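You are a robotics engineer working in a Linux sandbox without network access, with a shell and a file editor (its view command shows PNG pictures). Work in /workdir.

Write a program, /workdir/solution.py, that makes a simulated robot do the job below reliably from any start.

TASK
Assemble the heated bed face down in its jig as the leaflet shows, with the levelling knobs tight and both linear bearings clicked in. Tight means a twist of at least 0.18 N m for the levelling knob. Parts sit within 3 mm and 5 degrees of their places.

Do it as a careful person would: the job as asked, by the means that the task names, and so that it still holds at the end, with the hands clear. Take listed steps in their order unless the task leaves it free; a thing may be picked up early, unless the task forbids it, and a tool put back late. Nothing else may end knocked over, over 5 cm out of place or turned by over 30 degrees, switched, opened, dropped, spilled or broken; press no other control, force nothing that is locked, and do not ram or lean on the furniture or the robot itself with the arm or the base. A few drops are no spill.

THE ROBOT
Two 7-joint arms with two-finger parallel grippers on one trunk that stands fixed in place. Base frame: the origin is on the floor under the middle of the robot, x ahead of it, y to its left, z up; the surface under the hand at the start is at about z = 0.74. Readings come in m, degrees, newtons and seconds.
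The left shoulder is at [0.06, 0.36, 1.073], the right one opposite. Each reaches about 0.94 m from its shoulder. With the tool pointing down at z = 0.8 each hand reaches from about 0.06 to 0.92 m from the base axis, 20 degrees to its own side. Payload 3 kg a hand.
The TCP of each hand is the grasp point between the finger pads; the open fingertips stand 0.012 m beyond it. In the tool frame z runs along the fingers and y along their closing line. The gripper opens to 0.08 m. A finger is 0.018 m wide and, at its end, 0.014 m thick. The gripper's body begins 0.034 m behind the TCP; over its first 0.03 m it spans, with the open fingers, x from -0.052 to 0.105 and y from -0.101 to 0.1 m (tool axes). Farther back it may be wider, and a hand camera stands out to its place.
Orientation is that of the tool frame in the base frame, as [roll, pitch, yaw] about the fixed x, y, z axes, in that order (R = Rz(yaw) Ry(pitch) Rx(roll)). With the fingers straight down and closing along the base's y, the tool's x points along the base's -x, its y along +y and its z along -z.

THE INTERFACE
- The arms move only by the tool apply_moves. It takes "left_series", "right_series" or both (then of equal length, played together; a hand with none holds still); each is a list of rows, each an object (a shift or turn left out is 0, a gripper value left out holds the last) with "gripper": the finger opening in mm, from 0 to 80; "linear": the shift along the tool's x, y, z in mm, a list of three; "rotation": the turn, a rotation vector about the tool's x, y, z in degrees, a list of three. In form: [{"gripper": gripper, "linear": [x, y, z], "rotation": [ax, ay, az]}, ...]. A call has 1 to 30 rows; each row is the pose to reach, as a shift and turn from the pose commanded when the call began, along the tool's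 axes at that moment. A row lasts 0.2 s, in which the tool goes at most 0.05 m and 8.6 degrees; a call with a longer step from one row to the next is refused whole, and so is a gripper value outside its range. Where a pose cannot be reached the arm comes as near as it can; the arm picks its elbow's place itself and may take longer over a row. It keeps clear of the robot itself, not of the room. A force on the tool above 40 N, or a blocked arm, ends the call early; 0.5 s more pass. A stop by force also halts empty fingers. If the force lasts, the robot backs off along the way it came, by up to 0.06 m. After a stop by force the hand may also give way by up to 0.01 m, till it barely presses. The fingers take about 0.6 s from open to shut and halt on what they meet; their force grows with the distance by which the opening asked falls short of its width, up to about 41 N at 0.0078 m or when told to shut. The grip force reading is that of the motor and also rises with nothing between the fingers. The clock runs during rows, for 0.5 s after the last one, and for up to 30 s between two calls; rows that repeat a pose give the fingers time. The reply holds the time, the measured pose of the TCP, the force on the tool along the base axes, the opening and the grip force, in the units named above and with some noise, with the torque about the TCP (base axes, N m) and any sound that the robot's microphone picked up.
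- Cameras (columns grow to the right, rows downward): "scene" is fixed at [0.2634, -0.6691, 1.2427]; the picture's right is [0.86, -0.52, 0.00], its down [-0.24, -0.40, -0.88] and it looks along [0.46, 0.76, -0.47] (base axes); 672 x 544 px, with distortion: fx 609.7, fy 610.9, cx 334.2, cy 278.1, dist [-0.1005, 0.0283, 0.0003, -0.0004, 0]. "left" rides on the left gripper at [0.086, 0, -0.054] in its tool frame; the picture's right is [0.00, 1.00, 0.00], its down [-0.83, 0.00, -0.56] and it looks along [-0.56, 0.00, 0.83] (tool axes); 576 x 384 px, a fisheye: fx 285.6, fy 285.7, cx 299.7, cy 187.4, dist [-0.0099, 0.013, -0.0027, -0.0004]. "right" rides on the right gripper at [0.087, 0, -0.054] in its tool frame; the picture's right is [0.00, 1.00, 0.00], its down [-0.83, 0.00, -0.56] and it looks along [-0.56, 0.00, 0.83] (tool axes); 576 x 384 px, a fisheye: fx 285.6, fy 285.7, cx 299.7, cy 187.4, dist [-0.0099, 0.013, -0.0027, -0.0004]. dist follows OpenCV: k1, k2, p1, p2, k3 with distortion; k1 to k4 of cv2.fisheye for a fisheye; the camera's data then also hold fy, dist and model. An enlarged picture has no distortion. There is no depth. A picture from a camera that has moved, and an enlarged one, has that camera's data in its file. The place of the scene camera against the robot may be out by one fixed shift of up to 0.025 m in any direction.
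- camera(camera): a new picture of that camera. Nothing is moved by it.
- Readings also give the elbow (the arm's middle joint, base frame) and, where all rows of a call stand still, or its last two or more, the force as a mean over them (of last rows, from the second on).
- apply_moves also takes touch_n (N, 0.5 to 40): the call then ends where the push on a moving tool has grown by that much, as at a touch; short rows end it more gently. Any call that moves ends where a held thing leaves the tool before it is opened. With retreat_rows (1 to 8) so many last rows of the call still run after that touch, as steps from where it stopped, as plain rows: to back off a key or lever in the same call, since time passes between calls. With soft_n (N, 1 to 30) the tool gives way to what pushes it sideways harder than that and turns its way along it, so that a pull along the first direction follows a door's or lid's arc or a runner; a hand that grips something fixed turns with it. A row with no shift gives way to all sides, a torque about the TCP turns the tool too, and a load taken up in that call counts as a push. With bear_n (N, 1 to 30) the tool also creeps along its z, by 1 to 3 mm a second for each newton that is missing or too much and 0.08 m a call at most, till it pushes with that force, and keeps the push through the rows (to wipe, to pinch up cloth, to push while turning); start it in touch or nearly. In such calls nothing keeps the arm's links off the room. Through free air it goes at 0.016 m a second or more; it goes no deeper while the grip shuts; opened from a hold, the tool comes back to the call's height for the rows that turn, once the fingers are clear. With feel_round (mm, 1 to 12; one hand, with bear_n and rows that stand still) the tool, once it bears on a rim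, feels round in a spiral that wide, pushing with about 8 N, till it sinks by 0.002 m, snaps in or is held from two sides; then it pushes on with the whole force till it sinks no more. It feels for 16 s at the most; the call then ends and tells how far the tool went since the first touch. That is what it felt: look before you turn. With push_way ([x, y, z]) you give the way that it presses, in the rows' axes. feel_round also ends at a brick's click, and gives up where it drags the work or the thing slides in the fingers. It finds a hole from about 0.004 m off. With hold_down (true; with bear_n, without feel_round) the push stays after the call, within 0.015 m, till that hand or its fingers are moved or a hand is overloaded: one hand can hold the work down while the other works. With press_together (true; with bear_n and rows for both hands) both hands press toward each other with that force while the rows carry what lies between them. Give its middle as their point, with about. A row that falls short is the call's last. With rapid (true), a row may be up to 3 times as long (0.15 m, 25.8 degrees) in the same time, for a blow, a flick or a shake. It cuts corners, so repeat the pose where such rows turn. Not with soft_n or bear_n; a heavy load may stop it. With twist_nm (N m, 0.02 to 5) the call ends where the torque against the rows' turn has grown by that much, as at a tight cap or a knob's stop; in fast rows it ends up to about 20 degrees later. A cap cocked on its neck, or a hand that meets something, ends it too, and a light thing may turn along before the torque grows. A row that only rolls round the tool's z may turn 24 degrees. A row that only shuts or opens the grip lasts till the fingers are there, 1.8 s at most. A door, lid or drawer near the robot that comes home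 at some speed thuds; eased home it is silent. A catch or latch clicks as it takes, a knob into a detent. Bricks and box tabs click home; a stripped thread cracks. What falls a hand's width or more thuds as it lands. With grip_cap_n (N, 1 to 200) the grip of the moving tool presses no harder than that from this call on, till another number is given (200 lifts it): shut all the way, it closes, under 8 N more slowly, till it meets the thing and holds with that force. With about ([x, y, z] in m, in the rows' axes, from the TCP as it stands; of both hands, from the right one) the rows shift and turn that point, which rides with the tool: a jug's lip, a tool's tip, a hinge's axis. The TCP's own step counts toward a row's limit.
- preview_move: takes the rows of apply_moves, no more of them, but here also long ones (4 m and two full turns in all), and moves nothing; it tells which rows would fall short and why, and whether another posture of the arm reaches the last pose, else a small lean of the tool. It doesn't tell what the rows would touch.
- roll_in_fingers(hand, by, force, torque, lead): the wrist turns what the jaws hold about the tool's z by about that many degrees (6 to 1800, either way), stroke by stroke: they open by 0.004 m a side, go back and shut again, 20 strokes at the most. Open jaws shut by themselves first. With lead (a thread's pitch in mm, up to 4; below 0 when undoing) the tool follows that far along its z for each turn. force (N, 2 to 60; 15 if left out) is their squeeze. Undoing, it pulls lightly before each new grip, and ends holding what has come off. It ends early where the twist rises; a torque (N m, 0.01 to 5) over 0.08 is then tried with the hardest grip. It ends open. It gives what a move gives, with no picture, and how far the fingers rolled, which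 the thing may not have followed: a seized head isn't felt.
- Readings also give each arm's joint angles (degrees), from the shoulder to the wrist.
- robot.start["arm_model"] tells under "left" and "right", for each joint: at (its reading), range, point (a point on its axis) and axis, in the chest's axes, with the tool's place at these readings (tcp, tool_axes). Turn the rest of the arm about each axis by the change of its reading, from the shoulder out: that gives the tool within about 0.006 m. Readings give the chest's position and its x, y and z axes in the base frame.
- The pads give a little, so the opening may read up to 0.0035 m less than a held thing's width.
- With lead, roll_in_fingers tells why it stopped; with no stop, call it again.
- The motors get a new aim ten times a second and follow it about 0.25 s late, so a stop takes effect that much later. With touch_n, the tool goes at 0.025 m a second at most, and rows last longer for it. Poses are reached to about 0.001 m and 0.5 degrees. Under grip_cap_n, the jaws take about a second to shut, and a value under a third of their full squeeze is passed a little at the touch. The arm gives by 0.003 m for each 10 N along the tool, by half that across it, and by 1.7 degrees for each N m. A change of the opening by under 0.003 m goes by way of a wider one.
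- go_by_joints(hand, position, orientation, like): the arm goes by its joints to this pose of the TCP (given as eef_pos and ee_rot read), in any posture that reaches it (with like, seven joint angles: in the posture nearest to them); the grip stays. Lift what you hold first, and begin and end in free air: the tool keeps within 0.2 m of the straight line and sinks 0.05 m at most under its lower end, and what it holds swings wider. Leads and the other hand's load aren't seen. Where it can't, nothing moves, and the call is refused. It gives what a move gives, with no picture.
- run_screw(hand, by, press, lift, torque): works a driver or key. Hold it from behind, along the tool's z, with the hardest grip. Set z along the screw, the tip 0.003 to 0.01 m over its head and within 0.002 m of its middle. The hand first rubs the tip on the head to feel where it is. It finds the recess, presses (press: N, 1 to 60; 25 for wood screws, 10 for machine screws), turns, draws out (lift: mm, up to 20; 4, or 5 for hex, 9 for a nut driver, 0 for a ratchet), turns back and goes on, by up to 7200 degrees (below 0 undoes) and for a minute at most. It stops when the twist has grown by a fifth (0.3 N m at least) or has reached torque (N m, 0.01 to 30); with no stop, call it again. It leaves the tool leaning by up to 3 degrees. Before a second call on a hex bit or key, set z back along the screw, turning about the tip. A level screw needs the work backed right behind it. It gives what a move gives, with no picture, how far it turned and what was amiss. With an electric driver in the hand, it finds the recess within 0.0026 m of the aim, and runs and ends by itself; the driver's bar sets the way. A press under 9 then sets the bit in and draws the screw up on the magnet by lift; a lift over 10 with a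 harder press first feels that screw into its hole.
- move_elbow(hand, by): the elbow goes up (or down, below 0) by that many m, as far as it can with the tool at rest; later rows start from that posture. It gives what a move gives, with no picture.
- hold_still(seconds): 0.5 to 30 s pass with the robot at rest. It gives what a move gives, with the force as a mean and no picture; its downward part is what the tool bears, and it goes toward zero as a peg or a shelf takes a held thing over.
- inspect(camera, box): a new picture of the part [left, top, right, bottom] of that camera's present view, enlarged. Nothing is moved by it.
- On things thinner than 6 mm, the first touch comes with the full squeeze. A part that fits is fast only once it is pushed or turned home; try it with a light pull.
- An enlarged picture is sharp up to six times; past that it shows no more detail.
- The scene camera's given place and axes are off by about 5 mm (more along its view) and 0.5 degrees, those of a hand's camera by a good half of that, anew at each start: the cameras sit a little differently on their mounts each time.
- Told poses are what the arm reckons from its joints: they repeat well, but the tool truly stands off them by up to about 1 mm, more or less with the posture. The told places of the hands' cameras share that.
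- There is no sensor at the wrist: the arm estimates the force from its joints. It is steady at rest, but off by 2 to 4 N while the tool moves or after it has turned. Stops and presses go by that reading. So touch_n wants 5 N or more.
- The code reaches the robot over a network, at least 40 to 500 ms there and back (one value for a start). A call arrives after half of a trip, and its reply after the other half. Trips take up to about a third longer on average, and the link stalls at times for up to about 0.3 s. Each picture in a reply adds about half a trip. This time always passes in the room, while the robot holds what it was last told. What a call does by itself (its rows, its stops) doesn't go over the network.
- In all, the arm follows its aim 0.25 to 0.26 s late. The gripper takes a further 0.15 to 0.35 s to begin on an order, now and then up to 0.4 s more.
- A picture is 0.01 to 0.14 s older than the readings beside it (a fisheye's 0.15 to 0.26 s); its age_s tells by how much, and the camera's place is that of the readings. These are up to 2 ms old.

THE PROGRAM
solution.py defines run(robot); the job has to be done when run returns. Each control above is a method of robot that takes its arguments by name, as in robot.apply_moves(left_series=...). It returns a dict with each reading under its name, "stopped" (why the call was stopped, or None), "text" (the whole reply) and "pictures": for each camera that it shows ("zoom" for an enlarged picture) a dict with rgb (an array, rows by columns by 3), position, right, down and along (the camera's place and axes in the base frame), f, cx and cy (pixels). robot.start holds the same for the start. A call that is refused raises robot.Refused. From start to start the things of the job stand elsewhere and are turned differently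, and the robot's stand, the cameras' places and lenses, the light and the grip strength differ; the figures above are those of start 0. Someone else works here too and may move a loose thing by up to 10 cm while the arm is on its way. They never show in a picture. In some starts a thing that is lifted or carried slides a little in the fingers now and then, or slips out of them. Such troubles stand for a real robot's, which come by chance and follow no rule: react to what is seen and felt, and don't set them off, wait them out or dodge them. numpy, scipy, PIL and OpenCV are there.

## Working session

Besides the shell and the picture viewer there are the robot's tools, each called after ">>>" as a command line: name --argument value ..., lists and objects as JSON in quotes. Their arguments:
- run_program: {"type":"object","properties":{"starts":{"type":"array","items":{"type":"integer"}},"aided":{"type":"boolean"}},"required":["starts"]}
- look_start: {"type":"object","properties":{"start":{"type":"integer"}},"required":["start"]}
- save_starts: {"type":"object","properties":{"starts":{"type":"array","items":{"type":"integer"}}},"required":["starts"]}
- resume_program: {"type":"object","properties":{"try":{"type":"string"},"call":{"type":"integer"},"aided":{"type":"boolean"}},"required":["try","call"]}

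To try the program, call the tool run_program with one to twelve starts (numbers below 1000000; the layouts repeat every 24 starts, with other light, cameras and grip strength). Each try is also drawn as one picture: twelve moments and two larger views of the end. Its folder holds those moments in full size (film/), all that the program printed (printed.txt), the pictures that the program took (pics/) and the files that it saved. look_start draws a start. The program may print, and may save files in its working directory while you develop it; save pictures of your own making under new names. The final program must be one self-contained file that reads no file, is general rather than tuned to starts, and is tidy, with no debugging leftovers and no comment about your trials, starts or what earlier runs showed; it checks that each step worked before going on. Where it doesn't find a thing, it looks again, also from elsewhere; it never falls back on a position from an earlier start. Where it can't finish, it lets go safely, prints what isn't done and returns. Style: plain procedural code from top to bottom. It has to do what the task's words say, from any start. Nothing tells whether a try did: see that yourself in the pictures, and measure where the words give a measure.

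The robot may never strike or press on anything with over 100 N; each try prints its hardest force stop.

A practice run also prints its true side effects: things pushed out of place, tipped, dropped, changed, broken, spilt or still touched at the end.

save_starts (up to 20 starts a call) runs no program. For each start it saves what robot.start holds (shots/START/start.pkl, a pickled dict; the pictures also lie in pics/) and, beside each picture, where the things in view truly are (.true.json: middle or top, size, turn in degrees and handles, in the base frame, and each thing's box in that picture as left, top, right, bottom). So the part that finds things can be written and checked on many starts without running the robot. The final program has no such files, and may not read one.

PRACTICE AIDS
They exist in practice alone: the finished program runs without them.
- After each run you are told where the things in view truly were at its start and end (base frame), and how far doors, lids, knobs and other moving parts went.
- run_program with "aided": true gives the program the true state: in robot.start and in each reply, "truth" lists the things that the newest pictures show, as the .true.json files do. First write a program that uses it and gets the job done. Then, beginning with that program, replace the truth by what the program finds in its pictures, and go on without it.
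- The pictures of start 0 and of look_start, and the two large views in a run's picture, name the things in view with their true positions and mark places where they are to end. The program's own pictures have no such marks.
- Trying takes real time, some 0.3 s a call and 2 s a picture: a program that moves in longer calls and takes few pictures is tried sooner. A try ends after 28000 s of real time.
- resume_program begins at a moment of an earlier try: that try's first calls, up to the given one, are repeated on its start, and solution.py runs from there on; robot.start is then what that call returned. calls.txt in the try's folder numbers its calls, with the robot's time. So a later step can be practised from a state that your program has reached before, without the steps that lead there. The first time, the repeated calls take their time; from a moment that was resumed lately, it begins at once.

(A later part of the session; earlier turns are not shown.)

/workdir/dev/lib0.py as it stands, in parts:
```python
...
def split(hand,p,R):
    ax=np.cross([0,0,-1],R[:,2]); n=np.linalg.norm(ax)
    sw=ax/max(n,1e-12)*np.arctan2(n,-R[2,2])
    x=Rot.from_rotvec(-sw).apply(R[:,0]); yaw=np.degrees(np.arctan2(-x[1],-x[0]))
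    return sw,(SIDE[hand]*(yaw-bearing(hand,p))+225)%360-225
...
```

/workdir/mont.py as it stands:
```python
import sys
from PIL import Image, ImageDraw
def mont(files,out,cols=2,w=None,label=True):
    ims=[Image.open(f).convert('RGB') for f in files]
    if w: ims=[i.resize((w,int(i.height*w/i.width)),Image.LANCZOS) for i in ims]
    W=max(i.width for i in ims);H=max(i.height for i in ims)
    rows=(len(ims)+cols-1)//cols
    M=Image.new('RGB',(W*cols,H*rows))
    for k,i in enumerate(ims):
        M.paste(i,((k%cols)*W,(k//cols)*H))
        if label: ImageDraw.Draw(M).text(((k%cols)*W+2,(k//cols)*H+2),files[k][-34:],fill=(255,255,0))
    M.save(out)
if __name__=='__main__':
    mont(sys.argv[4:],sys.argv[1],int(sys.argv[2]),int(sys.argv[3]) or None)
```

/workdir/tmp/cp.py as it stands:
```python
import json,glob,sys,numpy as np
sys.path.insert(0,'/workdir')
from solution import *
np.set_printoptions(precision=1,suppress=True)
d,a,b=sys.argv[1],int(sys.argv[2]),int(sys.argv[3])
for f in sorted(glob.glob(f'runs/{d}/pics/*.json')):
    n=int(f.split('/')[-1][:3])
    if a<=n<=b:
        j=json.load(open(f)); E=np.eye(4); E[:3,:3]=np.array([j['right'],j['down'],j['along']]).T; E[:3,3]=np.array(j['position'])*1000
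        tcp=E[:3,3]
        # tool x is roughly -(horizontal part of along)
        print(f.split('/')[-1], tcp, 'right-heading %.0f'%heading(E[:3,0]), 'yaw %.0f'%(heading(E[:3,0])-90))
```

>>> run_program --starts '[145,146,147,148,151,155,156,157,158,159,162,164]' --aided false

```text
start 145: the program ran to its end; ended at 1328 s after 729 calls; force stops 0; side effects: none; picture: runs/035_start145/film.png
truly, at the start (base frame, m): cable guide middle [0.425, -0.337, 0.747], turned 178.0 degrees; short silicone spacer middle [0.784, 0.0, 0.747], turned 101.0 degrees; silicone spacer middle [0.851, -0.31, 0.749], turned 3.0 degrees; silicone spacer middle [0.715, -0.355, 0.749], turned -163.0 degrees; silicone spacer middle [0.758, -0.198, 0.749], turned 138.0 degrees; bed carriage middle [0.569, 0.273, 0.749], turned -59.0 degrees; linear bearing middle [0.669, -0.178, 0.747], turned -151.0 degrees; linear bearing middle [0.497, -0.06, 0.747], turned -12.0 degrees; levelling knob middle [0.636, -0.115, 0.747], turned -74.0 degrees; levelling knob middle [0.523, -0.148, 0.747], turned -132.0 degrees; levelling knob middle [0.584, -0.252, 0.747], turned 157.0 degrees; levelling knob middle [0.501, 0.084, 0.747], turned -33.0 degrees; heated bed middle [0.655, 0.04, 0.758], turned -90.0 degrees; leaflet middle [0.92, 0.036, 0.873], turned -91.0 degrees; pinned planet carrier middle [0.58, -0.445, 0.755], turned -70.0 degrees; bare stepper motor middle [0.57, -0.555, 0.771], turned -86.0 degrees
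truly, at the end (base frame, m): cable guide middle [0.73, -0.016, 0.75], turned -90.0 degrees; short silicone spacer middle [0.725, -0.029, 0.753], turned -178.0 degrees; silicone spacer middle [0.585, -0.029, 0.752], turned -8.0 degrees; silicone spacer middle [0.585, 0.111, 0.752], turned -143.0 degrees; bed carriage middle [0.655, 0.04, 0.77], turned -90.0 degrees; linear bearing middle [0.618, 0.04, 0.775], turned -90.0 degrees; linear bearing middle [0.692, 0.04, 0.774], turned -90.0 degrees; levelling knob middle [0.585, 0.111, 0.77], turned -159.0 degrees; levelling knob middle [0.725, 0.11, 0.77], turned -163.0 degrees; levelling knob middle [0.585, -0.029, 0.77], turned 131.0 degrees; levelling knob middle [0.725, -0.03, 0.77], turned -147.0 degrees; bare stepper motor middle [0.57, -0.555, 0.771], turned -86.0 degrees; pinned planet carrier middle [0.58, -0.445, 0.755], turned -70.0 degrees; ring gear housing middle [0.707, -0.518, 0.751], turned -78.0 degrees; bearing bridge middle [0.728, -0.856, 0.758], turned -98.0 degrees; leaflet middle [0.899, -0.69, 0.873], turned -90.0 degrees
The heated bed is assembled.

start 146: the program ran to its end; ended at 1516 s after 740 calls; force stops 0; side effects: none; picture: runs/035_start146/film.png
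truly, at the start (base frame, m): cable guide middle [0.804, 0.041, 0.747], turned -20.0 degrees; short silicone spacer middle [0.692, -0.068, 0.747], turned -74.0 degrees; silicone spacer middle [0.822, 0.114, 0.749], turned 135.0 degrees; silicone spacer middle [0.508, 0.143, 0.749], turned 125.0 degrees; silicone spacer middle [0.848, -0.106, 0.749], turned -144.0 degrees; bed carriage middle [0.691, 0.535, 0.749], turned 118.0 degrees; linear bearing middle [0.772, -0.163, 0.747], turned -152.0 degrees; linear bearing middle [0.717, -0.007, 0.747], turned 149.0 degrees; levelling knob middle [0.717, 0.049, 0.747], turned 88.0 degrees; levelling knob middle [0.575, -0.039, 0.747], turned -16.0 degrees; levelling knob middle [0.672, -0.17, 0.747], turned 158.0 degrees; levelling knob middle [0.672, 0.341, 0.747], turned 11.0 degrees; pinned planet carrier middle [0.63, -0.295, 0.755], turned -70.0 degrees; heated bed middle [0.705, 0.19, 0.758], turned -90.0 degrees; bare stepper motor middle [0.62, -0.405, 0.771], turned -86.0 degrees; ring gear housing middle [0.757, -0.369, 0.751], turned -78.0 degrees
truly, at the end (base frame, m): cable guide middle [0.78, 0.135, 0.75], turned -89.0 degrees; short silicone spacer middle [0.774, 0.12, 0.753], turned -63.0 degrees; silicone spacer middle [0.634, 0.121, 0.752], turned -71.0 degrees; bed carriage middle [0.704, 0.191, 0.77], turned 90.0 degrees; linear bearing middle [0.667, 0.191, 0.775], turned -90.0 degrees; linear bearing middle [0.741, 0.191, 0.774], turned 90.0 degrees; levelling knob middle [0.635, 0.26, 0.77], turned 8.0 degrees; levelling knob middle [0.775, 0.26, 0.77], turned -59.0 degrees; levelling knob middle [0.634, 0.12, 0.77], turned 147.0 degrees; levelling knob middle [0.774, 0.12, 0.77], turned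 -101.0 degrees; bare stepper motor middle [0.62, -0.405, 0.771], turned -86.0 degrees; pinned planet carrier middle [0.63, -0.295, 0.755], turned -70.0 degrees; bearing bridge middle [0.777, -0.707, 0.758], turned -98.0 degrees; ring gear housing middle [0.757, -0.369, 0.751], turned -78.0 degrees
The heated bed is assembled.

start 147: the program ran to its end; ended at 1379 s after 790 calls; force stops 0; side effects: none; picture: runs/035_start147/film.png
truly, at the start (base frame, m): cable guide middle [0.771, 0.029, 0.747], turned 57.0 degrees; short silicone spacer middle [0.585, -0.086, 0.747], turned -69.0 degrees; silicone spacer middle [0.541, -0.024, 0.749], turned -70.0 degrees; silicone spacer middle [0.493, -0.073, 0.749], turned 178.0 degrees; silicone spacer middle [0.494, 0.144, 0.749], turned 178.0 degrees; bed carriage middle [0.625, 0.429, 0.749], turned 87.0 degrees; linear bearing middle [0.655, 0.033, 0.747], turned 166.0 degrees; linear bearing middle [0.411, 0.073, 0.747], turned 174.0 degrees; levelling knob middle [0.602, -0.173, 0.747], turned 3.0 degrees; levelling knob middle [0.875, -0.172, 0.747], turned 24.0 degrees; levelling knob middle [0.799, -0.164, 0.747], turned -169.0 degrees; levelling knob middle [0.8, 0.364, 0.747], turned 95.0 degrees; pinned planet carrier middle [0.63, -0.295, 0.755], turned -70.0 degrees; bare stepper motor middle [0.62, -0.405, 0.771], turned -86.0 degrees; heated bed middle [0.705, 0.19, 0.758], turned -90.0 degrees; ring gear housing middle [0.757, -0.368, 0.751], turned -78.0 degrees
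truly, at the end (base frame, m): cable guide middle [0.78, 0.135, 0.75], turned -89.0 degrees; short silicone spacer middle [0.774, 0.121, 0.753], turned 16.0 degrees; silicone spacer middle [0.635, 0.261, 0.752], turned -46.0 degrees; silicone spacer middle [0.635, 0.121, 0.752], turned -163.0 degrees; silicone spacer middle [0.775, 0.26, 0.752], turned -121.0 degrees; bed carriage middle [0.705, 0.19, 0.77], turned 90.0 degrees; linear bearing middle [0.668, 0.19, 0.775], turned 90.0 degrees; linear bearing middle [0.742, 0.19, 0.774], turned 90.0 degrees; levelling knob middle [0.775, 0.26, 0.77], turned 33.0 degrees; levelling knob middle [0.634, 0.121, 0.77], turned 25.0 degrees; levelling knob middle [0.635, 0.261, 0.77], turned 127.0 degrees; levelling knob middle [0.774, 0.12, 0.77], turned 48.0 degrees; bare stepper motor middle [0.62, -0.405, 0.771], turned -86.0 degrees; pinned planet carrier middle [0.63, -0.295, 0.755], turned -70.0 degrees; ring gear housing middle [0.757, -0.368, 0.751], turned -78.0 degrees; bearing bridge middle [0.778, -0.706, 0.758], turned -98.0 degrees
The heated bed is assembled.

start 148: the program ran to its end; ended at 1428 s after 716 calls; force stops 0; side effects: none; picture: runs/035_start148/film.png
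truly, at the start (base frame, m): cable guide middle [0.915, -0.229, 0.747], turned 136.0 degrees; short silicone spacer middle [0.825, 0.053, 0.747], turned 20.0 degrees; silicone spacer middle [0.736, -0.158, 0.749], turned -169.0 degrees; silicone spacer middle [0.514, 0.05, 0.749], turned 44.0 degrees; silicone spacer middle [0.767, -0.344, 0.749], turned -99.0 degrees; bed carriage middle [0.575, 0.341, 0.749], turned 10.0 degrees; linear bearing middle [0.623, -0.058, 0.747], turned -157.0 degrees; linear bearing middle [0.517, -0.106, 0.747], turned 58.0 degrees; levelling knob middle [0.548, -0.252, 0.747], turned -164.0 degrees; levelling knob middle [0.641, -0.147, 0.747], turned -106.0 degrees; levelling knob middle [0.726, -0.079, 0.747], turned -86.0 degrees; levelling knob middle [0.776, 0.285, 0.747], turned -19.0 degrees; heated bed middle [0.705, 0.09, 0.758], turned -90.0 degrees; pinned planet carrier middle [0.63, -0.395, 0.755], turned -70.0 degrees; bare stepper motor middle [0.62, -0.505, 0.771], turned -86.0 degrees; ring gear housing middle [0.757, -0.468, 0.751], turned -78.0 degrees
truly, at the end (base frame, m): cable guide middle [0.78, 0.034, 0.75], turned -90.0 degrees; short silicone spacer middle [0.775, 0.02, 0.753], turned -39.0 degrees; silicone spacer middle [0.635, 0.16, 0.752], turned -143.0 degrees; silicone spacer middle [0.775, 0.16, 0.752], turned 90.0 degrees; silicone spacer middle [0.635, 0.02, 0.752], turned -101.0 degrees; bed carriage middle [0.706, 0.091, 0.77], turned -90.0 degrees; linear bearing middle [0.669, 0.091, 0.775], turned -90.0 degrees; linear bearing middle [0.743, 0.091, 0.774], turned 90.0 degrees; levelling knob middle [0.635, 0.16, 0.77], turned 155.0 degrees; levelling knob middle [0.775, 0.16, 0.77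], turned -153.0 degrees; levelling knob middle [0.635, 0.02, 0.77], turned -130.0 degrees; levelling knob middle [0.775, 0.02, 0.77], turned -166.0 degrees; bare stepper motor middle [0.62, -0.505, 0.771], turned -86.0 degrees; pinned planet carrier middle [0.63, -0.395, 0.755], turned -70.0 degrees; ring gear housing middle [0.757, -0.468, 0.751], turned -78.0 degrees; bearing bridge middle [0.778, -0.806, 0.758], turned -98.0 degrees
The heated bed is assembled.

start 151: the program ran to its end; ended at 1250 s after 703 calls; force stops 0; side effects: none; picture: runs/035_start151/film.png
truly, at the start (base frame, m): cable guide middle [0.731, -0.088, 0.747], turned 23.0 degrees; short silicone spacer middle [0.668, -0.077, 0.747], turned 123.0 degrees; silicone spacer middle [0.446, -0.065, 0.749], turned -128.0 degrees; silicone spacer middle [0.809, 0.018, 0.749], turned 121.0 degrees; silicone spacer middle [0.843, -0.272, 0.749], turned -77.0 degrees; bed carriage middle [0.598, 0.424, 0.749], turned 149.0 degrees; linear bearing middle [0.529, -0.174, 0.747], turned -145.0 degrees; linear bearing middle [0.485, -0.279, 0.747], turned 79.0 degrees; levelling knob middle [0.608, -0.21, 0.747], turned 135.0 degrees; levelling knob middle [0.511, -0.021, 0.747], turned -20.0 degrees; levelling knob middle [0.59, -0.061, 0.747], turned -115.0 degrees; levelling knob middle [0.464, 0.136, 0.747], turned 134.0 degrees; pinned planet carrier middle [0.58, -0.395, 0.755], turned -70.0 degrees; bare stepper motor middle [0.57, -0.505, 0.771], turned -86.0 degrees; ring gear housing middle [0.707, -0.469, 0.751], turned -78.0 degrees; heated bed middle [0.655, 0.09, 0.758], turned -90.0 degrees
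truly, at the end (base frame, m): cable guide middle [0.731, 0.034, 0.75], turned -90.0 degrees; short silicone spacer middle [0.725, 0.02, 0.753], turned 136.0 degrees; silicone spacer middle [0.585, 0.16, 0.752], turned 49.0 degrees; silicone spacer middle [0.585, 0.021, 0.752], turned -69.0 degrees; bed carriage middle [0.655, 0.09, 0.77], turned 90.0 degrees; linear bearing middle [0.692, 0.09, 0.774], turned -90.0 degrees; linear bearing middle [0.618, 0.091, 0.775], turned 90.0 degrees; levelling knob middle [0.585, 0.16, 0.77], turned 87.0 degrees; levelling knob middle [0.725, 0.16, 0.77], turned -37.0 degrees; levelling knob middle [0.585, 0.02, 0.77], turned 165.0 degrees; levelling knob middle [0.725, 0.02, 0.77], turned 7.0 degrees; bare stepper motor middle [0.57, -0.505, 0.771], turned -86.0 degrees; pinned planet carrier middle [0.58, -0.395, 0.755], turned -70.0 degrees; ring gear housing middle [0.707, -0.469, 0.751], turned -78.0 degrees; bearing bridge middle [0.727, -0.807, 0.758], turned -98.0 degrees; leaflet middle [0.899, -0.64, 0.873], turned -90.0 degrees
The heated bed is assembled.

start 155: the program ran to its end; ended at 1376 s after 711 calls; force stops 0; side effects: none; picture: runs/035_start155/film.png
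truly, at the start (base frame, m): cable guide middle [0.537, 0.195, 0.747], turned 50.0 degrees; short silicone spacer middle [0.83, -0.048, 0.747], turned -11.0 degrees; silicone spacer middle [0.763, -0.119, 0.749], turned 156.0 degrees; silicone spacer middle [0.659, -0.177, 0.749], turned -165.0 degrees; silicone spacer middle [0.735, 0.099, 0.749], turned -107.0 degrees; bed carriage middle [0.618, 0.489, 0.749], turned 29.0 degrees; linear bearing middle [0.664, -0.021, 0.747], turned -141.0 degrees; linear bearing middle [0.683, 0.049, 0.747], turned -92.0 degrees; levelling knob middle [0.773, 0.04, 0.747], turned -32.0 degrees; levelling knob middle [0.498, -0.043, 0.747], turned 18.0 degrees; levelling knob middle [0.652, -0.119, 0.747], turned 43.0 degrees; levelling knob middle [0.794, 0.394, 0.747], turned -9.0 degrees; pinned planet carrier middle [0.63, -0.245, 0.755], turned -70.0 degrees; bare stepper motor middle [0.62, -0.355, 0.771], turned -86.0 degrees; heated bed middle [0.705, 0.24, 0.758], turned -90.0 degrees; ring gear housing middle [0.757, -0.318, 0.751], turned -78.0 degrees
truly, at the end (base frame, m): cable guide middle [0.78, 0.184, 0.75], turned -90.0 degrees; short silicone spacer middle [0.775, 0.17, 0.753], turned 121.0 degrees; silicone spacer middle [0.635, 0.171, 0.752], turned -161.0 degrees; silicone spacer middle [0.635, 0.31, 0.752], turned -96.0 degrees; silicone spacer middle [0.775, 0.31, 0.752], turned -93.0 degrees; bed carriage middle [0.705, 0.241, 0.77], turned -91.0 degrees; linear bearing middle [0.742, 0.24, 0.774], turned -91.0 degrees; linear bearing middle [0.668, 0.241, 0.775], turned -91.0 degrees; levelling knob middle [0.635, 0.17, 0.77], turned -90.0 degrees; levelling knob middle [0.775, 0.17, 0.77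], turned -39.0 degrees; levelling knob middle [0.635, 0.31, 0.77], turned -28.0 degrees; levelling knob middle [0.775, 0.31, 0.77], turned -90.0 degrees; bare stepper motor middle [0.62, -0.355, 0.771], turned -86.0 degrees; bearing bridge middle [0.778, -0.656, 0.758], turned -98.0 degrees; pinned planet carrier middle [0.63, -0.245, 0.755], turned -70.0 degrees; ring gear housing middle [0.757, -0.318, 0.751], turned -78.0 degrees
The heated bed is assembled.

start 156: the program ran to its end; ended at 1188 s after 687 calls; force stops 0; side effects: none; picture: runs/035_start156/film.png
truly, at the start (base frame, m): cable guide middle [0.767, -0.076, 0.747], turned 126.0 degrees; short silicone spacer middle [0.473, 0.007, 0.747], turned 79.0 degrees; silicone spacer middle [0.789, 0.043, 0.749], turned -109.0 degrees; silicone spacer middle [0.689, -0.063, 0.749], turned -128.0 degrees; silicone spacer middle [0.55, -0.225, 0.749], turned 50.0 degrees; bed carriage middle [0.443, 0.241, 0.749], turned -1.0 degrees; linear bearing middle [0.641, -0.066, 0.747], turned -121.0 degrees; linear bearing middle [0.519, -0.277, 0.747], turned 56.0 degrees; levelling knob middle [0.518, -0.056, 0.747], turned -51.0 degrees; levelling knob middle [0.644, -0.185, 0.747], turned 76.0 degrees; levelling knob middle [0.924, -0.245, 0.747], turned 73.0 degrees; levelling knob middle [0.902, 0.311, 0.747], turned -123.0 degrees; heated bed middle [0.655, 0.09, 0.758], turned -90.0 degrees; pinned planet carrier middle [0.58, -0.395, 0.755], turned -70.0 degrees; bare stepper motor middle [0.57, -0.505, 0.771], turned -86.0 degrees; ring gear housing middle [0.707, -0.468, 0.751], turned -78.0 degrees
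truly, at the end (base frame, m): cable guide middle [0.73, 0.035, 0.75], turned -88.0 degrees; short silicone spacer middle [0.724, 0.021, 0.753], turned 90.0 degrees; silicone spacer middle [0.585, 0.021, 0.752], turned 161.0 degrees; silicone spacer middle [0.584, 0.161, 0.752], turned 101.0 degrees; bed carriage middle [0.655, 0.09, 0.77], turned -90.0 degrees; linear bearing middle [0.692, 0.09, 0.774], turned -90.0 degrees; linear bearing middle [0.618, 0.09, 0.775], turned 90.0 degrees; levelling knob middle [0.725, 0.02, 0.77], turned -166.0 degrees; levelling knob middle [0.725, 0.16, 0.77], turned 55.0 degrees; levelling knob middle [0.585, 0.021, 0.77], turned 52.0 degrees; levelling knob middle [0.585, 0.161, 0.77], turned 122.0 degrees; bare stepper motor middle [0.57, -0.505, 0.771], turned -86.0 degrees; pinned planet carrier middle [0.58, -0.395, 0.755], turned -70.0 degrees; ring gear housing middle [0.707, -0.468, 0.751], turned -78.0 degrees; bearing bridge middle [0.728, -0.806, 0.758], turned -98.0 degrees; leaflet middle [0.899, -0.64, 0.873], turned -90.0 degrees
The heated bed is assembled.

start 157: the program ran to its end; ended at 1176 s after 659 calls; force stops 0; side effects: none; picture: runs/035_start157/film.png
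truly, at the start (base frame, m): cable guide middle [0.445, 0.073, 0.747], turned 152.0 degrees; short silicone spacer middle [0.387, -0.149, 0.747], turned 22.0 degrees; silicone spacer middle [0.524, -0.139, 0.749], turned -51.0 degrees; silicone spacer middle [0.777, -0.001, 0.749], turned 95.0 degrees; silicone spacer middle [0.731, -0.077, 0.749], turned 104.0 degrees; bed carriage middle [0.704, 0.477, 0.749], turned -71.0 degrees; linear bearing middle [0.687, -0.013, 0.747], turned 111.0 degrees; linear bearing middle [0.594, -0.164, 0.747], turned 60.0 degrees; levelling knob middle [0.584, -0.009, 0.747], turned -75.0 degrees; levelling knob middle [0.81, -0.193, 0.747], turned 93.0 degrees; levelling knob middle [0.711, -0.215, 0.747], turned 121.0 degrees; levelling knob middle [0.568, 0.331, 0.747], turned 91.0 degrees; pinned planet carrier middle [0.58, -0.345, 0.755], turned -70.0 degrees; bare stepper motor middle [0.57, -0.455, 0.771], turned -86.0 degrees; ring gear housing middle [0.707, -0.418, 0.751], turned -78.0 degrees; heated bed middle [0.655, 0.14, 0.758], turned -90.0 degrees
truly, at the end (base frame, m): cable guide middle [0.73, 0.084, 0.75], turned -90.0 degrees; short silicone spacer middle [0.725, 0.07, 0.753], turned 97.0 degrees; silicone spacer middle [0.725, 0.21, 0.752], turned 13.0 degrees; silicone spacer middle [0.584, 0.071, 0.752], turned 134.0 degrees; bed carriage middle [0.655, 0.141, 0.77], turned -90.0 degrees; linear bearing middle [0.692, 0.14, 0.774], turned 90.0 degrees; linear bearing middle [0.618, 0.141, 0.775], turned 89.0 degrees; levelling knob middle [0.725, 0.21, 0.77], turned -170.0 degrees; levelling knob middle [0.585, 0.07, 0.77], turned 45.0 degrees; levelling knob middle [0.585, 0.21, 0.77], turned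 85.0 degrees; levelling knob middle [0.725, 0.07, 0.77], turned -29.0 degrees; bare stepper motor middle [0.57, -0.455, 0.771], turned -86.0 degrees; pinned planet carrier middle [0.58, -0.345, 0.755], turned -70.0 degrees; ring gear housing middle [0.707, -0.418, 0.751], turned -78.0 degrees; bearing bridge middle [0.728, -0.756, 0.758], turned -98.0 degrees; leaflet middle [0.899, -0.59, 0.873], turned -90.0 degrees
The heated bed is assembled.

start 158: the program ran to its end; ended at 1115 s after 653 calls; force stops 0; side effects: none; picture: runs/035_start158/film.png
truly, at the start (base frame, m): cable guide middle [0.675, 0.001, 0.747], turned 121.0 degrees; short silicone spacer middle [0.467, -0.097, 0.747], turned -10.0 degrees; silicone spacer middle [0.596, -0.265, 0.749], turned -18.0 degrees; silicone spacer middle [0.773, -0.186, 0.749], turned 59.0 degrees; silicone spacer middle [0.505, -0.16, 0.749], turned -97.0 degrees; bed carriage middle [0.564, 0.458, 0.749], turned 59.0 degrees; linear bearing middle [0.622, -0.169, 0.747], turned 165.0 degrees; linear bearing middle [0.727, -0.268, 0.747], turned -43.0 degrees; levelling knob middle [0.585, -0.057, 0.747], turned 166.0 degrees; levelling knob middle [0.76, -0.04, 0.747], turned -169.0 degrees; levelling knob middle [0.454, 0.076, 0.747], turned -151.0 degrees; levelling knob middle [0.492, 0.223, 0.747], turned -12.0 degrees; heated bed middle [0.655, 0.14, 0.758], turned -90.0 degrees; pinned planet carrier middle [0.58, -0.345, 0.755], turned -70.0 degrees; bare stepper motor middle [0.57, -0.455, 0.771], turned -86.0 degrees; ring gear housing middle [0.707, -0.418, 0.751], turned -78.0 degrees
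truly, at the end (base frame, m): cable guide middle [0.73, 0.084, 0.75], turned -89.0 degrees; short silicone spacer middle [0.724, 0.07, 0.753], turned 59.0 degrees; silicone spacer middle [0.585, 0.211, 0.752], turned 87.0 degrees; silicone spacer middle [0.585, 0.07, 0.752], turned 130.0 degrees; bed carriage middle [0.655, 0.14, 0.77], turned 90.0 degrees; linear bearing middle [0.692, 0.14, 0.774], turned 90.0 degrees; linear bearing middle [0.618, 0.14, 0.775], turned -90.0 degrees; levelling knob middle [0.585, 0.21, 0.77], turned 100.0 degrees; levelling knob middle [0.584, 0.07, 0.77], turned 171.0 degrees; levelling knob middle [0.725, 0.21, 0.77], turned -152.0 degrees; levelling knob middle [0.724, 0.07, 0.77], turned -76.0 degrees; bare stepper motor middle [0.57, -0.455, 0.771], turned -86.0 degrees; pinned planet carrier middle [0.58, -0.345, 0.755], turned -70.0 degrees; ring gear housing middle [0.707, -0.418, 0.751], turned -78.0 degrees; bearing bridge middle [0.728, -0.756, 0.758], turned -98.0 degrees; leaflet middle [0.899, -0.59, 0.873], turned -90.0 degrees
The heated bed is assembled.

start 159: the program ran to its end; ended at 1174 s after 650 calls; force stops 0; side effects: none; picture: runs/035_start159/film.png
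truly, at the start (base frame, m): cable guide middle [0.78, -0.118, 0.747], turned 10.0 degrees; short silicone spacer middle [0.603, -0.053, 0.747], turned 111.0 degrees; silicone spacer middle [0.781, 0.236, 0.749], turned 115.0 degrees; silicone spacer middle [0.675, 0.002, 0.749], turned -47.0 degrees; silicone spacer middle [0.368, 0.0, 0.749], turned -62.0 degrees; bed carriage middle [0.574, 0.482, 0.749], turned -159.0 degrees; linear bearing middle [0.663, 0.049, 0.747], turned 143.0 degrees; linear bearing middle [0.734, -0.173, 0.747], turned 11.0 degrees; levelling knob middle [0.49, 0.16, 0.747], turned 20.0 degrees; levelling knob middle [0.477, 0.0, 0.747], turned 29.0 degrees; levelling knob middle [0.579, -0.172, 0.747], turned -177.0 degrees; levelling knob middle [0.757, 0.365, 0.747], turned -115.0 degrees; pinned planet carrier middle [0.58, -0.295, 0.755], turned -70.0 degrees; heated bed middle [0.655, 0.19, 0.758], turned -90.0 degrees; bare stepper motor middle [0.57, -0.405, 0.771], turned -86.0 degrees; ring gear housing middle [0.707, -0.368, 0.751], turned -78.0 degrees
truly, at the end (base frame, m): cable guide middle [0.731, 0.133, 0.75], turned -91.0 degrees; short silicone spacer middle [0.725, 0.119, 0.753], turned 101.0 degrees; silicone spacer middle [0.585, 0.12, 0.752], turned 35.0 degrees; silicone spacer middle [0.585, 0.26, 0.752], turned -29.0 degrees; silicone spacer middle [0.726, 0.26, 0.752], turned -2.0 degrees; bed carriage middle [0.656, 0.19, 0.77], turned 90.0 degrees; linear bearing middle [0.693, 0.19, 0.774], turned 90.0 degrees; linear bearing middle [0.619, 0.19, 0.775], turned -90.0 degrees; levelling knob middle [0.726, 0.12, 0.77], turned -78.0 degrees; levelling knob middle [0.726, 0.26, 0.77], turned -4.0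 degrees; levelling knob middle [0.586, 0.12, 0.77], turned 123.0 degrees; levelling knob middle [0.586, 0.26, 0.77], turned 119.0 degrees; bare stepper motor middle [0.57, -0.405, 0.771], turned -86.0 degrees; pinned planet carrier middle [0.58, -0.295, 0.755], turned -70.0 degrees; bearing bridge middle [0.728, -0.706, 0.758], turned -98.0 degrees; ring gear housing middle [0.707, -0.368, 0.751], turned -78.0 degrees
The heated bed is assembled.

start 162: the program ran to its end; ended at 1684 s after 965 calls; force stops 0; side effects: none; picture: runs/035_start162/film.png
truly, at the start (base frame, m): cable guide middle [0.46, -0.067, 0.747], turned 82.0 degrees; short silicone spacer middle [0.666, -0.18, 0.747], turned 112.0 degrees; silicone spacer middle [0.441, -0.191, 0.749], turned 116.0 degrees; silicone spacer middle [0.646, -0.042, 0.749], turned -96.0 degrees; silicone spacer middle [0.654, -0.24, 0.749], turned -104.0 degrees; bed carriage middle [0.451, 0.368, 0.749], turned 135.0 degrees; linear bearing middle [0.899, -0.115, 0.747], turned 10.0 degrees; linear bearing middle [0.593, -0.085, 0.747], turned -9.0 degrees; levelling knob middle [0.49, 0.047, 0.747], turned 32.0 degrees; levelling knob middle [0.564, -0.155, 0.747], turned 3.0 degrees; levelling knob middle [0.818, -0.171, 0.747], turned 144.0 degrees; levelling knob middle [0.631, 0.282, 0.747], turned 135.0 degrees; pinned planet carrier middle [0.58, -0.345, 0.755], turned -70.0 degrees; bare stepper motor middle [0.57, -0.455, 0.771], turned -86.0 degrees; ring gear housing middle [0.707, -0.418, 0.751], turned -78.0 degrees; heated bed middle [0.655, 0.14, 0.758], turned -90.0 degrees
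truly, at the end (base frame, m): cable guide middle [0.73, 0.084, 0.75], turned -89.0 degrees; short silicone spacer middle [0.724, 0.07, 0.753], turned -123.0 degrees; silicone spacer middle [0.725, 0.21, 0.752], turned -149.0 degrees; silicone spacer middle [0.585, 0.21, 0.752], turned -75.0 degrees; silicone spacer middle [0.585, 0.071, 0.752], turned -61.0 degrees; bed carriage middle [0.655, 0.141, 0.77], turned 90.0 degrees; linear bearing middle [0.618, 0.141, 0.775], turned 90.0 degrees; linear bearing middle [0.692, 0.141, 0.774], turned -90.0 degrees; levelling knob middle [0.725, 0.07, 0.77], turned 9.0 degrees; levelling knob middle [0.585, 0.21, 0.77], turned -63.0 degrees; levelling knob middle [0.585, 0.07, 0.77], turned 106.0 degrees; levelling knob middle [0.725, 0.21, 0.77], turned 108.0 degrees; bare stepper motor middle [0.57, -0.455, 0.771], turned -86.0 degrees; pinned planet carrier middle [0.58, -0.345, 0.755], turned -70.0 degrees; ring gear housing middle [0.707, -0.418, 0.751], turned -78.0 degrees; bearing bridge middle [0.728, -0.756, 0.758], turned -98.0 degrees
The heated bed is assembled.

start 164: the program ran to its end; ended at 1836 s after 1071 calls; force stops 0; side effects: none; picture: runs/035_start164/film.png
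truly, at the start (base frame, m): cable guide middle [0.636, -0.015, 0.747], turned -80.0 degrees; short silicone spacer middle [0.777, 0.143, 0.747], turned 174.0 degrees; silicone spacer middle [0.585, -0.107, 0.749], turned -111.0 degrees; silicone spacer middle [0.43, 0.038, 0.749], turned -60.0 degrees; silicone spacer middle [0.746, -0.079, 0.749], turned -35.0 degrees; bed carriage middle [0.533, 0.379, 0.749], turned -36.0 degrees; linear bearing middle [0.515, -0.066, 0.747], turned -88.0 degrees; linear bearing middle [0.59, -0.19, 0.747], turned -92.0 degrees; levelling knob middle [0.916, -0.177, 0.747], turned 127.0 degrees; levelling knob middle [0.574, -0.023, 0.747], turned 67.0 degrees; levelling knob middle [0.437, -0.163, 0.747], turned 159.0 degrees; levelling knob middle [0.704, 0.295, 0.747], turned 0.0 degrees; heated bed middle [0.655, 0.14, 0.758], turned -90.0 degrees; pinned planet carrier middle [0.58, -0.345, 0.755], turned -70.0 degrees; bare stepper motor middle [0.57, -0.455, 0.771], turned -86.0 degrees; ring gear housing middle [0.707, -0.418, 0.751], turned -78.0 degrees
truly, at the end (base frame, m): cable guide middle [0.73, 0.084, 0.75], turned -90.0 degrees; short silicone spacer middle [0.724, 0.07, 0.753], turned 97.0 degrees; silicone spacer middle [0.585, 0.21, 0.752], turned -80.0 degrees; silicone spacer middle [0.725, 0.21, 0.752], turned -26.0 degrees; silicone spacer middle [0.584, 0.071, 0.752], turned 50.0 degrees; bed carriage middle [0.655, 0.141, 0.77], turned -90.0 degrees; linear bearing middle [0.515, -0.066, 0.747], turned -88.0 degrees; linear bearing middle [0.59, -0.19, 0.747], turned -92.0 degrees; levelling knob middle [0.922, -0.18, 0.747], turned 131.0 degrees; levelling knob middle [0.725, 0.07, 0.77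], turned -12.0 degrees; levelling knob middle [0.725, 0.21, 0.77], turned 150.0 degrees; levelling knob middle [0.585, 0.211, 0.77], turned -82.0 degrees; bare stepper motor middle [0.57, -0.455, 0.771], turned -86.0 degrees; pinned planet carrier middle [0.58, -0.345, 0.755], turned -70.0 degrees; ring gear housing middle [0.707, -0.418, 0.751], turned -78.0 degrees; bearing bridge middle [0.728, -0.756, 0.758], turned -98.0 degrees
Stopped: no knob could be found and taken. Not done: knob, bearing, bearing
```

```bash
cd /workdir; cat > tmp/ct.py <<'E'
import sys
L=[l.split() for l in open(f'/workdir/runs/{sys.argv[1]}/calls.txt')]
t=0;o=[]
for l in L:
    dt=float(l[1])-t;t=float(l[1])
    if int(sys.argv[2])<=int(l[0])<=int(sys.argv[3]): o.append((f'\n[{l[0]}] ' if int(l[0])%50==0 else '')+(f'{dt:.1f}' if l[3]=='apply_moves' else l[3][0]))
print(' '.join(o))
E
python3 tmp/ct.py 035_start164 440 700; python3 tmp/cp.py 035_start164 480 640 | grep -v " 103[0-9]\.\| 10[15][0-9]\." | awk '{printf "%s ", $0; print ""}' | sed 's/right-heading.*yaw/yaw/' | head -40; grep -h -E "plan_hook|plan_pinch|<drag|drag<" runs/032_start140/trace.txt runs/026_start92/trace.txt | cut -c1-210
```

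```text
i i 3.8 3.6 c i 4.1 3.5 2.5 2.7 
[450] 4.6 1.5 1.8 1.9 3.5 c 2.8 c 2.5 c 2.7 c 1.9 1.5 c 2.7 c 2.6 c 2.8 c 3.0 3.7 c i 6.0 c 2.8 c 2.6 c 2.7 c 2.1 2.0 c 2.8 c 2.6 c 2.8 c 3.6 3.1 c 2.8 c 2.6 c 2.8 
[500] c 2.0 1.8 c 2.8 c 2.6 c 2.8 c 3.4 3.6 c i 5.5 c 2.8 c 2.6 c 2.8 c 2.0 1.4 c 2.8 c 2.7 c 2.8 c 3.0 3.7 c i 5.7 c 2.8 c 2.6 c 2.8 c 2.0 2.0 c 2.7 c 2.6 c 
[550] 2.8 c 3.6 3.0 c 2.8 c 2.6 c 2.7 c 2.0 1.8 c 2.8 c 2.6 c 2.7 c 3.3 g 3.6 c i 5.5 c 2.7 c 2.6 c 2.8 c 2.0 1.5 c 3.0 c 2.5 c 2.8 c 3.0 3.7 c i 5.7 c 2.8 c 
[600] 2.6 c 2.8 c 2.0 2.1 c 2.9 c 2.8 c 2.8 c 3.6 g 3.1 c 2.8 c 2.6 c 2.8 c 1.9 1.9 c 2.8 c 2.6 c 2.7 c 3.2 3.7 c i 5.7 c 2.8 c 2.7 c 2.8 c 2.0 1.4 c 2.8 c 2.7 
[650] c 2.7 c 3.1 g 3.7 c i 5.8 c 2.8 c 2.5 c 2.8 c 2.0 2.0 c 2.9 c 2.5 c 2.8 c 3.6 3.1 c 2.8 c 2.6 c 2.7 c 2.0 1.8 c 2.9 c 2.6 c 2.7 c 3.2 g 3.7 c i 5.7 c 
[700] 2.8
488_zoom.json [542.1 286.  886. ] yaw -61 
490_zoom.json [655.1 226.4 943.9] yaw -91 
491_zoom.json [655.  226.5 943.8] yaw -90 
492_zoom.json [655.  226.4 943.8] yaw -90 
493_zoom.json [655.  226.4 943.8] yaw -90 
496_right.json [ 734.6 -219.   898.4] yaw 12 
497_zoom.json [ 734.5 -219.1  898.5] yaw 12 
526_right.json [ 740.4 -222.3  898.4] yaw 11 
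527_zoom.json [ 740.3 -222.2  898.3] yaw 11 
567_right.json [ 739.9 -220.9  898.4] yaw 11 
568_zoom.json [ 739.9 -221.   898.6] yaw 11 
588_right.json [ 739.  -221.5  898.4] yaw 11 
589_zoom.json [ 739.  -221.6  898.5] yaw 11 
629_right.json [ 740.3 -220.3  898.4] yaw 12 
630_zoom.json [ 740.3 -220.4  898.4] yaw 12 
  > plan_pinch(right, knob, [ 915.2 -176.5  739.8]y7t0) -> None
  > plan_hook(right, knob, [ 915.2 -176.5  739.8]y7t0) -> ([ 922.9 -177.8  768.1]y-99t141, [ 863.3 -185.1  768.1]y-99t141)
#496 904 r drag<take<bring [ 830.  -197.4  843.8] F=[ 0  0 -4] Tz=0.12 g=0.0/23 q=2,1 
#498 910 r creep<drag<take [ 924.  -177.7  771.1] F=[-1  1  3] Tz=-0.35 g=0.0/24 q=27,-74 
#499 913 r drag<take<bring [ 925.9 -180.1  770.8] F=[-3  1  4] Tz=0.05 g=0.0/24 q=26,-75 
#500 918 r drag<take<bring [ 865.5 -185.3  771.7] F=[5 1 4] Tz=-0.02 g=0.0/23 q=26,-72 
#501 919 r let_go<drag<take [ 866.3 -186.6  772.6] F=[ 1 -1  3] Tz=0.0 g=3.8/0 q=26,-72 
#502 921 r fly<let_go<drag [ 866.4 -185.9  827.5] F=[ 2  0 -3] Tz=-0.07 g=4.0/0 q=26,-70 
#503 922 r let_go<drag<take [ 866.4 -186.   827.4] F=[ 2  0 -2] Tz=-0.04 g=80.0/0 q=26,-70 
  > plan_pinch(right, knob, [ 916.4 -177.5  740. ]y7t0) -> None
  > plan_hook(right, knob, [ 916.4 -177.5  740. ]y7t0) -> ([ 923.9 -179.4  768.3]y-104t141, [ 864.3 -186.5  768.3]y-104t141)
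#455 829 r drag<take<bring [ 828.6 -197.2  842.7] F=[-3  2 -3] Tz=-0.06 g=0.0/32 q=1,0 
#457 835 r creep<drag<take [ 924.1 -179.5  771.2] F=[-3  0  4] Tz=0.08 g=0.0/32 q=23,-66 
#458 838 r drag<take<bring [ 926.7 -181.8  770.5] F=[-3 -1  4] Tz=0.03 g=0.0/32 q=23,-67 
#459 842 r drag<take<bring [ 864.9 -186.6  771. ] F=[ 2 -1  5] Tz=0.1 g=0.0/31 q=22,-63 
#460 844 r let_go<drag<take [ 865.5 -186.8  772.4] F=[1 0 4] Tz=0.07 g=3.6/0 q=22,-63 
#461 845 r fly<let_go<drag [ 865.3 -187.4  825.5] F=[1 0 0] Tz=0.08 g=4.1/0 q=22,-62 
#462 847 r let_go<drag<take [ 864.9 -187.1  825.5] F=[ 1 -1 -1] Tz=0.21 g=79.9/0 q=22,-62 
```

```bash
cd /workdir && P=runs/035_start164/pics; python3 mont.py tmp/m1.png 2 560 $P/496_right.png $P/526_right.png $P/497_zoom.png $P/527_zoom.png; cat off.py; ls runs/032_start140/state*; grep -l plan_hook runs/0[23]*/trace.txt | while read f; do echo $f; grep -E "plan_hook" $f | cut -c14-150 | head -4; done
```

```text
"""offline helpers: rebuild views of a run"""
import pickle, glob, json, re, sys, numpy as np, cv2
from PIL import Image
sys.path.insert(0,'/workdir')
src=''.join(open(f).read() for f in sorted(glob.glob('/workdir/src/*.py')))
open('/workdir/tmp/plain.py','w').write(src)
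exec(compile(src,'/workdir/tmp/plain.py','exec'))
np.set_printoptions(precision=2, suppress=True, linewidth=220)
def six(T): return np.r_[T[:3, 3], turn_of(T)].round(2)
class Run:
    def __init__(s,name):
        s.dir=glob.glob(f'/workdir/runs/{name}*')[0] if not glob.glob(f'/workdir/runs/{name}') else f'/workdir/runs/{name}'
        d=pickle.load(open(s.dir+'/calls.pkl','rb')); s.start=d['start']; s.log=d['log']; s.d=d
        s.files=[f for f in sorted(glob.glob(s.dir+'/pics/*.png'),key=lambda f:int(f.split('/')[-1].split('_')[0])) if '/000_' not in f]
        rd=dict(s.start); s.pics=[]
        for name,kw,r,k,keys in s.log:
            rd={**rd,**r}
            if keys: s.pics.append((kw['camera'],rd))
        for k in ('wood','mount'):
            if k in d: setattr(job,k,d[k])
    def picture(s,k):
        f=s.files[k-1]; p=json.load(open(f[:-4]+'.json')); p['rgb']=np.array(Image.open(f).convert('RGB')); return p
    def view(s,k):
        h,job.readings=s.pics[k-1]; s.hand=h
        return make_view(h,s.picture(k))
def draw(v,items,gamma=.75):
    im=(255*(np.asarray(v.lens['rgb'])/255)**gamma).astype(np.uint8)
    for solid,T in items:
        for p in outline(v,solid,T)[1]: cv2.circle(im,tuple(np.int32(p*16).tolist()),14,(0,255,0),-1,cv2.LINE_AA,4)
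    return im
def grey(a,lo=0,hi=1): return np.repeat(np.uint8(np.clip((np.float32(a)-lo)/(hi-lo),0,1)*255)[...,None],3,2)
def sheet(ims,cols,w=400,out='/workdir/tmp/m.png'):
    ims=[cv2.resize(i,(w,int(w*i.shape[0]/i.shape[1])),interpolation=cv2.INTER_AREA) for i in ims]
    h=max(i.shape[0] for i in ims); ims=[np.pad(i,((0,h-i.shape[0]),(0,0),(0,0))) for i in ims]
    ims+= [ims[0]*0]*(-len(ims)%cols)
    Image.fromarray(np.vstack([np.hstack(ims[i:i+cols]) for i in range(0,len(ims),cols)])).save(out)
runs/032_start140/state118.pkl
runs/032_start140/state150.pkl
runs/032_start140/state177.pkl
runs/032_start140/state224.pkl
runs/032_start140/state252.pkl
runs/032_start140/state33.pkl
runs/032_start140/state335.pkl
runs/032_start140/state409.pkl
runs/032_start140/state486.pkl
runs/032_start140/state614.pkl
runs/032_start140/state739.pkl
runs/032_start140/state93.pkl
runs/026_start84/trace.txt
(right, knob, [ 923.3 -244.3  739.9]y13t0) -> ([ 931.7 -247.3  767.8]y-110t143, [ 873.4 -261.2  767.8]y-110t143)
runs/026_start90/trace.txt
(right, bearing, [ 899.4 -114.8  747.5]y10t0) -> ([ 890.9 -106.4  769.3]y-87t143, [ 900.9 -165.6  769.3]y-87t143)
runs/026_start92/trace.txt
(right, knob, [ 916.4 -177.5  740. ]y7t0) -> ([ 923.9 -179.4  768.3]y-104t141, [ 864.3 -186.5  768.3]y-104t141)
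runs/028_start101/trace.txt
(right, spacer, [ 909.5 -114.7  740. ]y10t0) -> None
runs/029_start114/trace.txt
(right, bearing, [ 899.9 -115.2  747.7]y10t0) -> ([ 891.4 -107.6  769.5]y-92t143, [ 901.6 -166.7  769.5]y-92t143)
runs/029_start116/trace.txt
(right, knob, [ 917.3 -176.5  740.1]y7t0) -> ([ 924.9 -178.4  768.5]y-104t141, [ 865.3 -185.4  768.5]y-104t141)
runs/030_start125/trace.txt
(right, spacer, [ 907.7 -115.8  739.6]y10t0) -> None
runs/032_start140/trace.txt
(right, knob, [ 915.2 -176.5  739.8]y7t0) -> ([ 922.9 -177.8  768.1]y-99t141, [ 863.3 -185.1  768.1]y-99t141)
```

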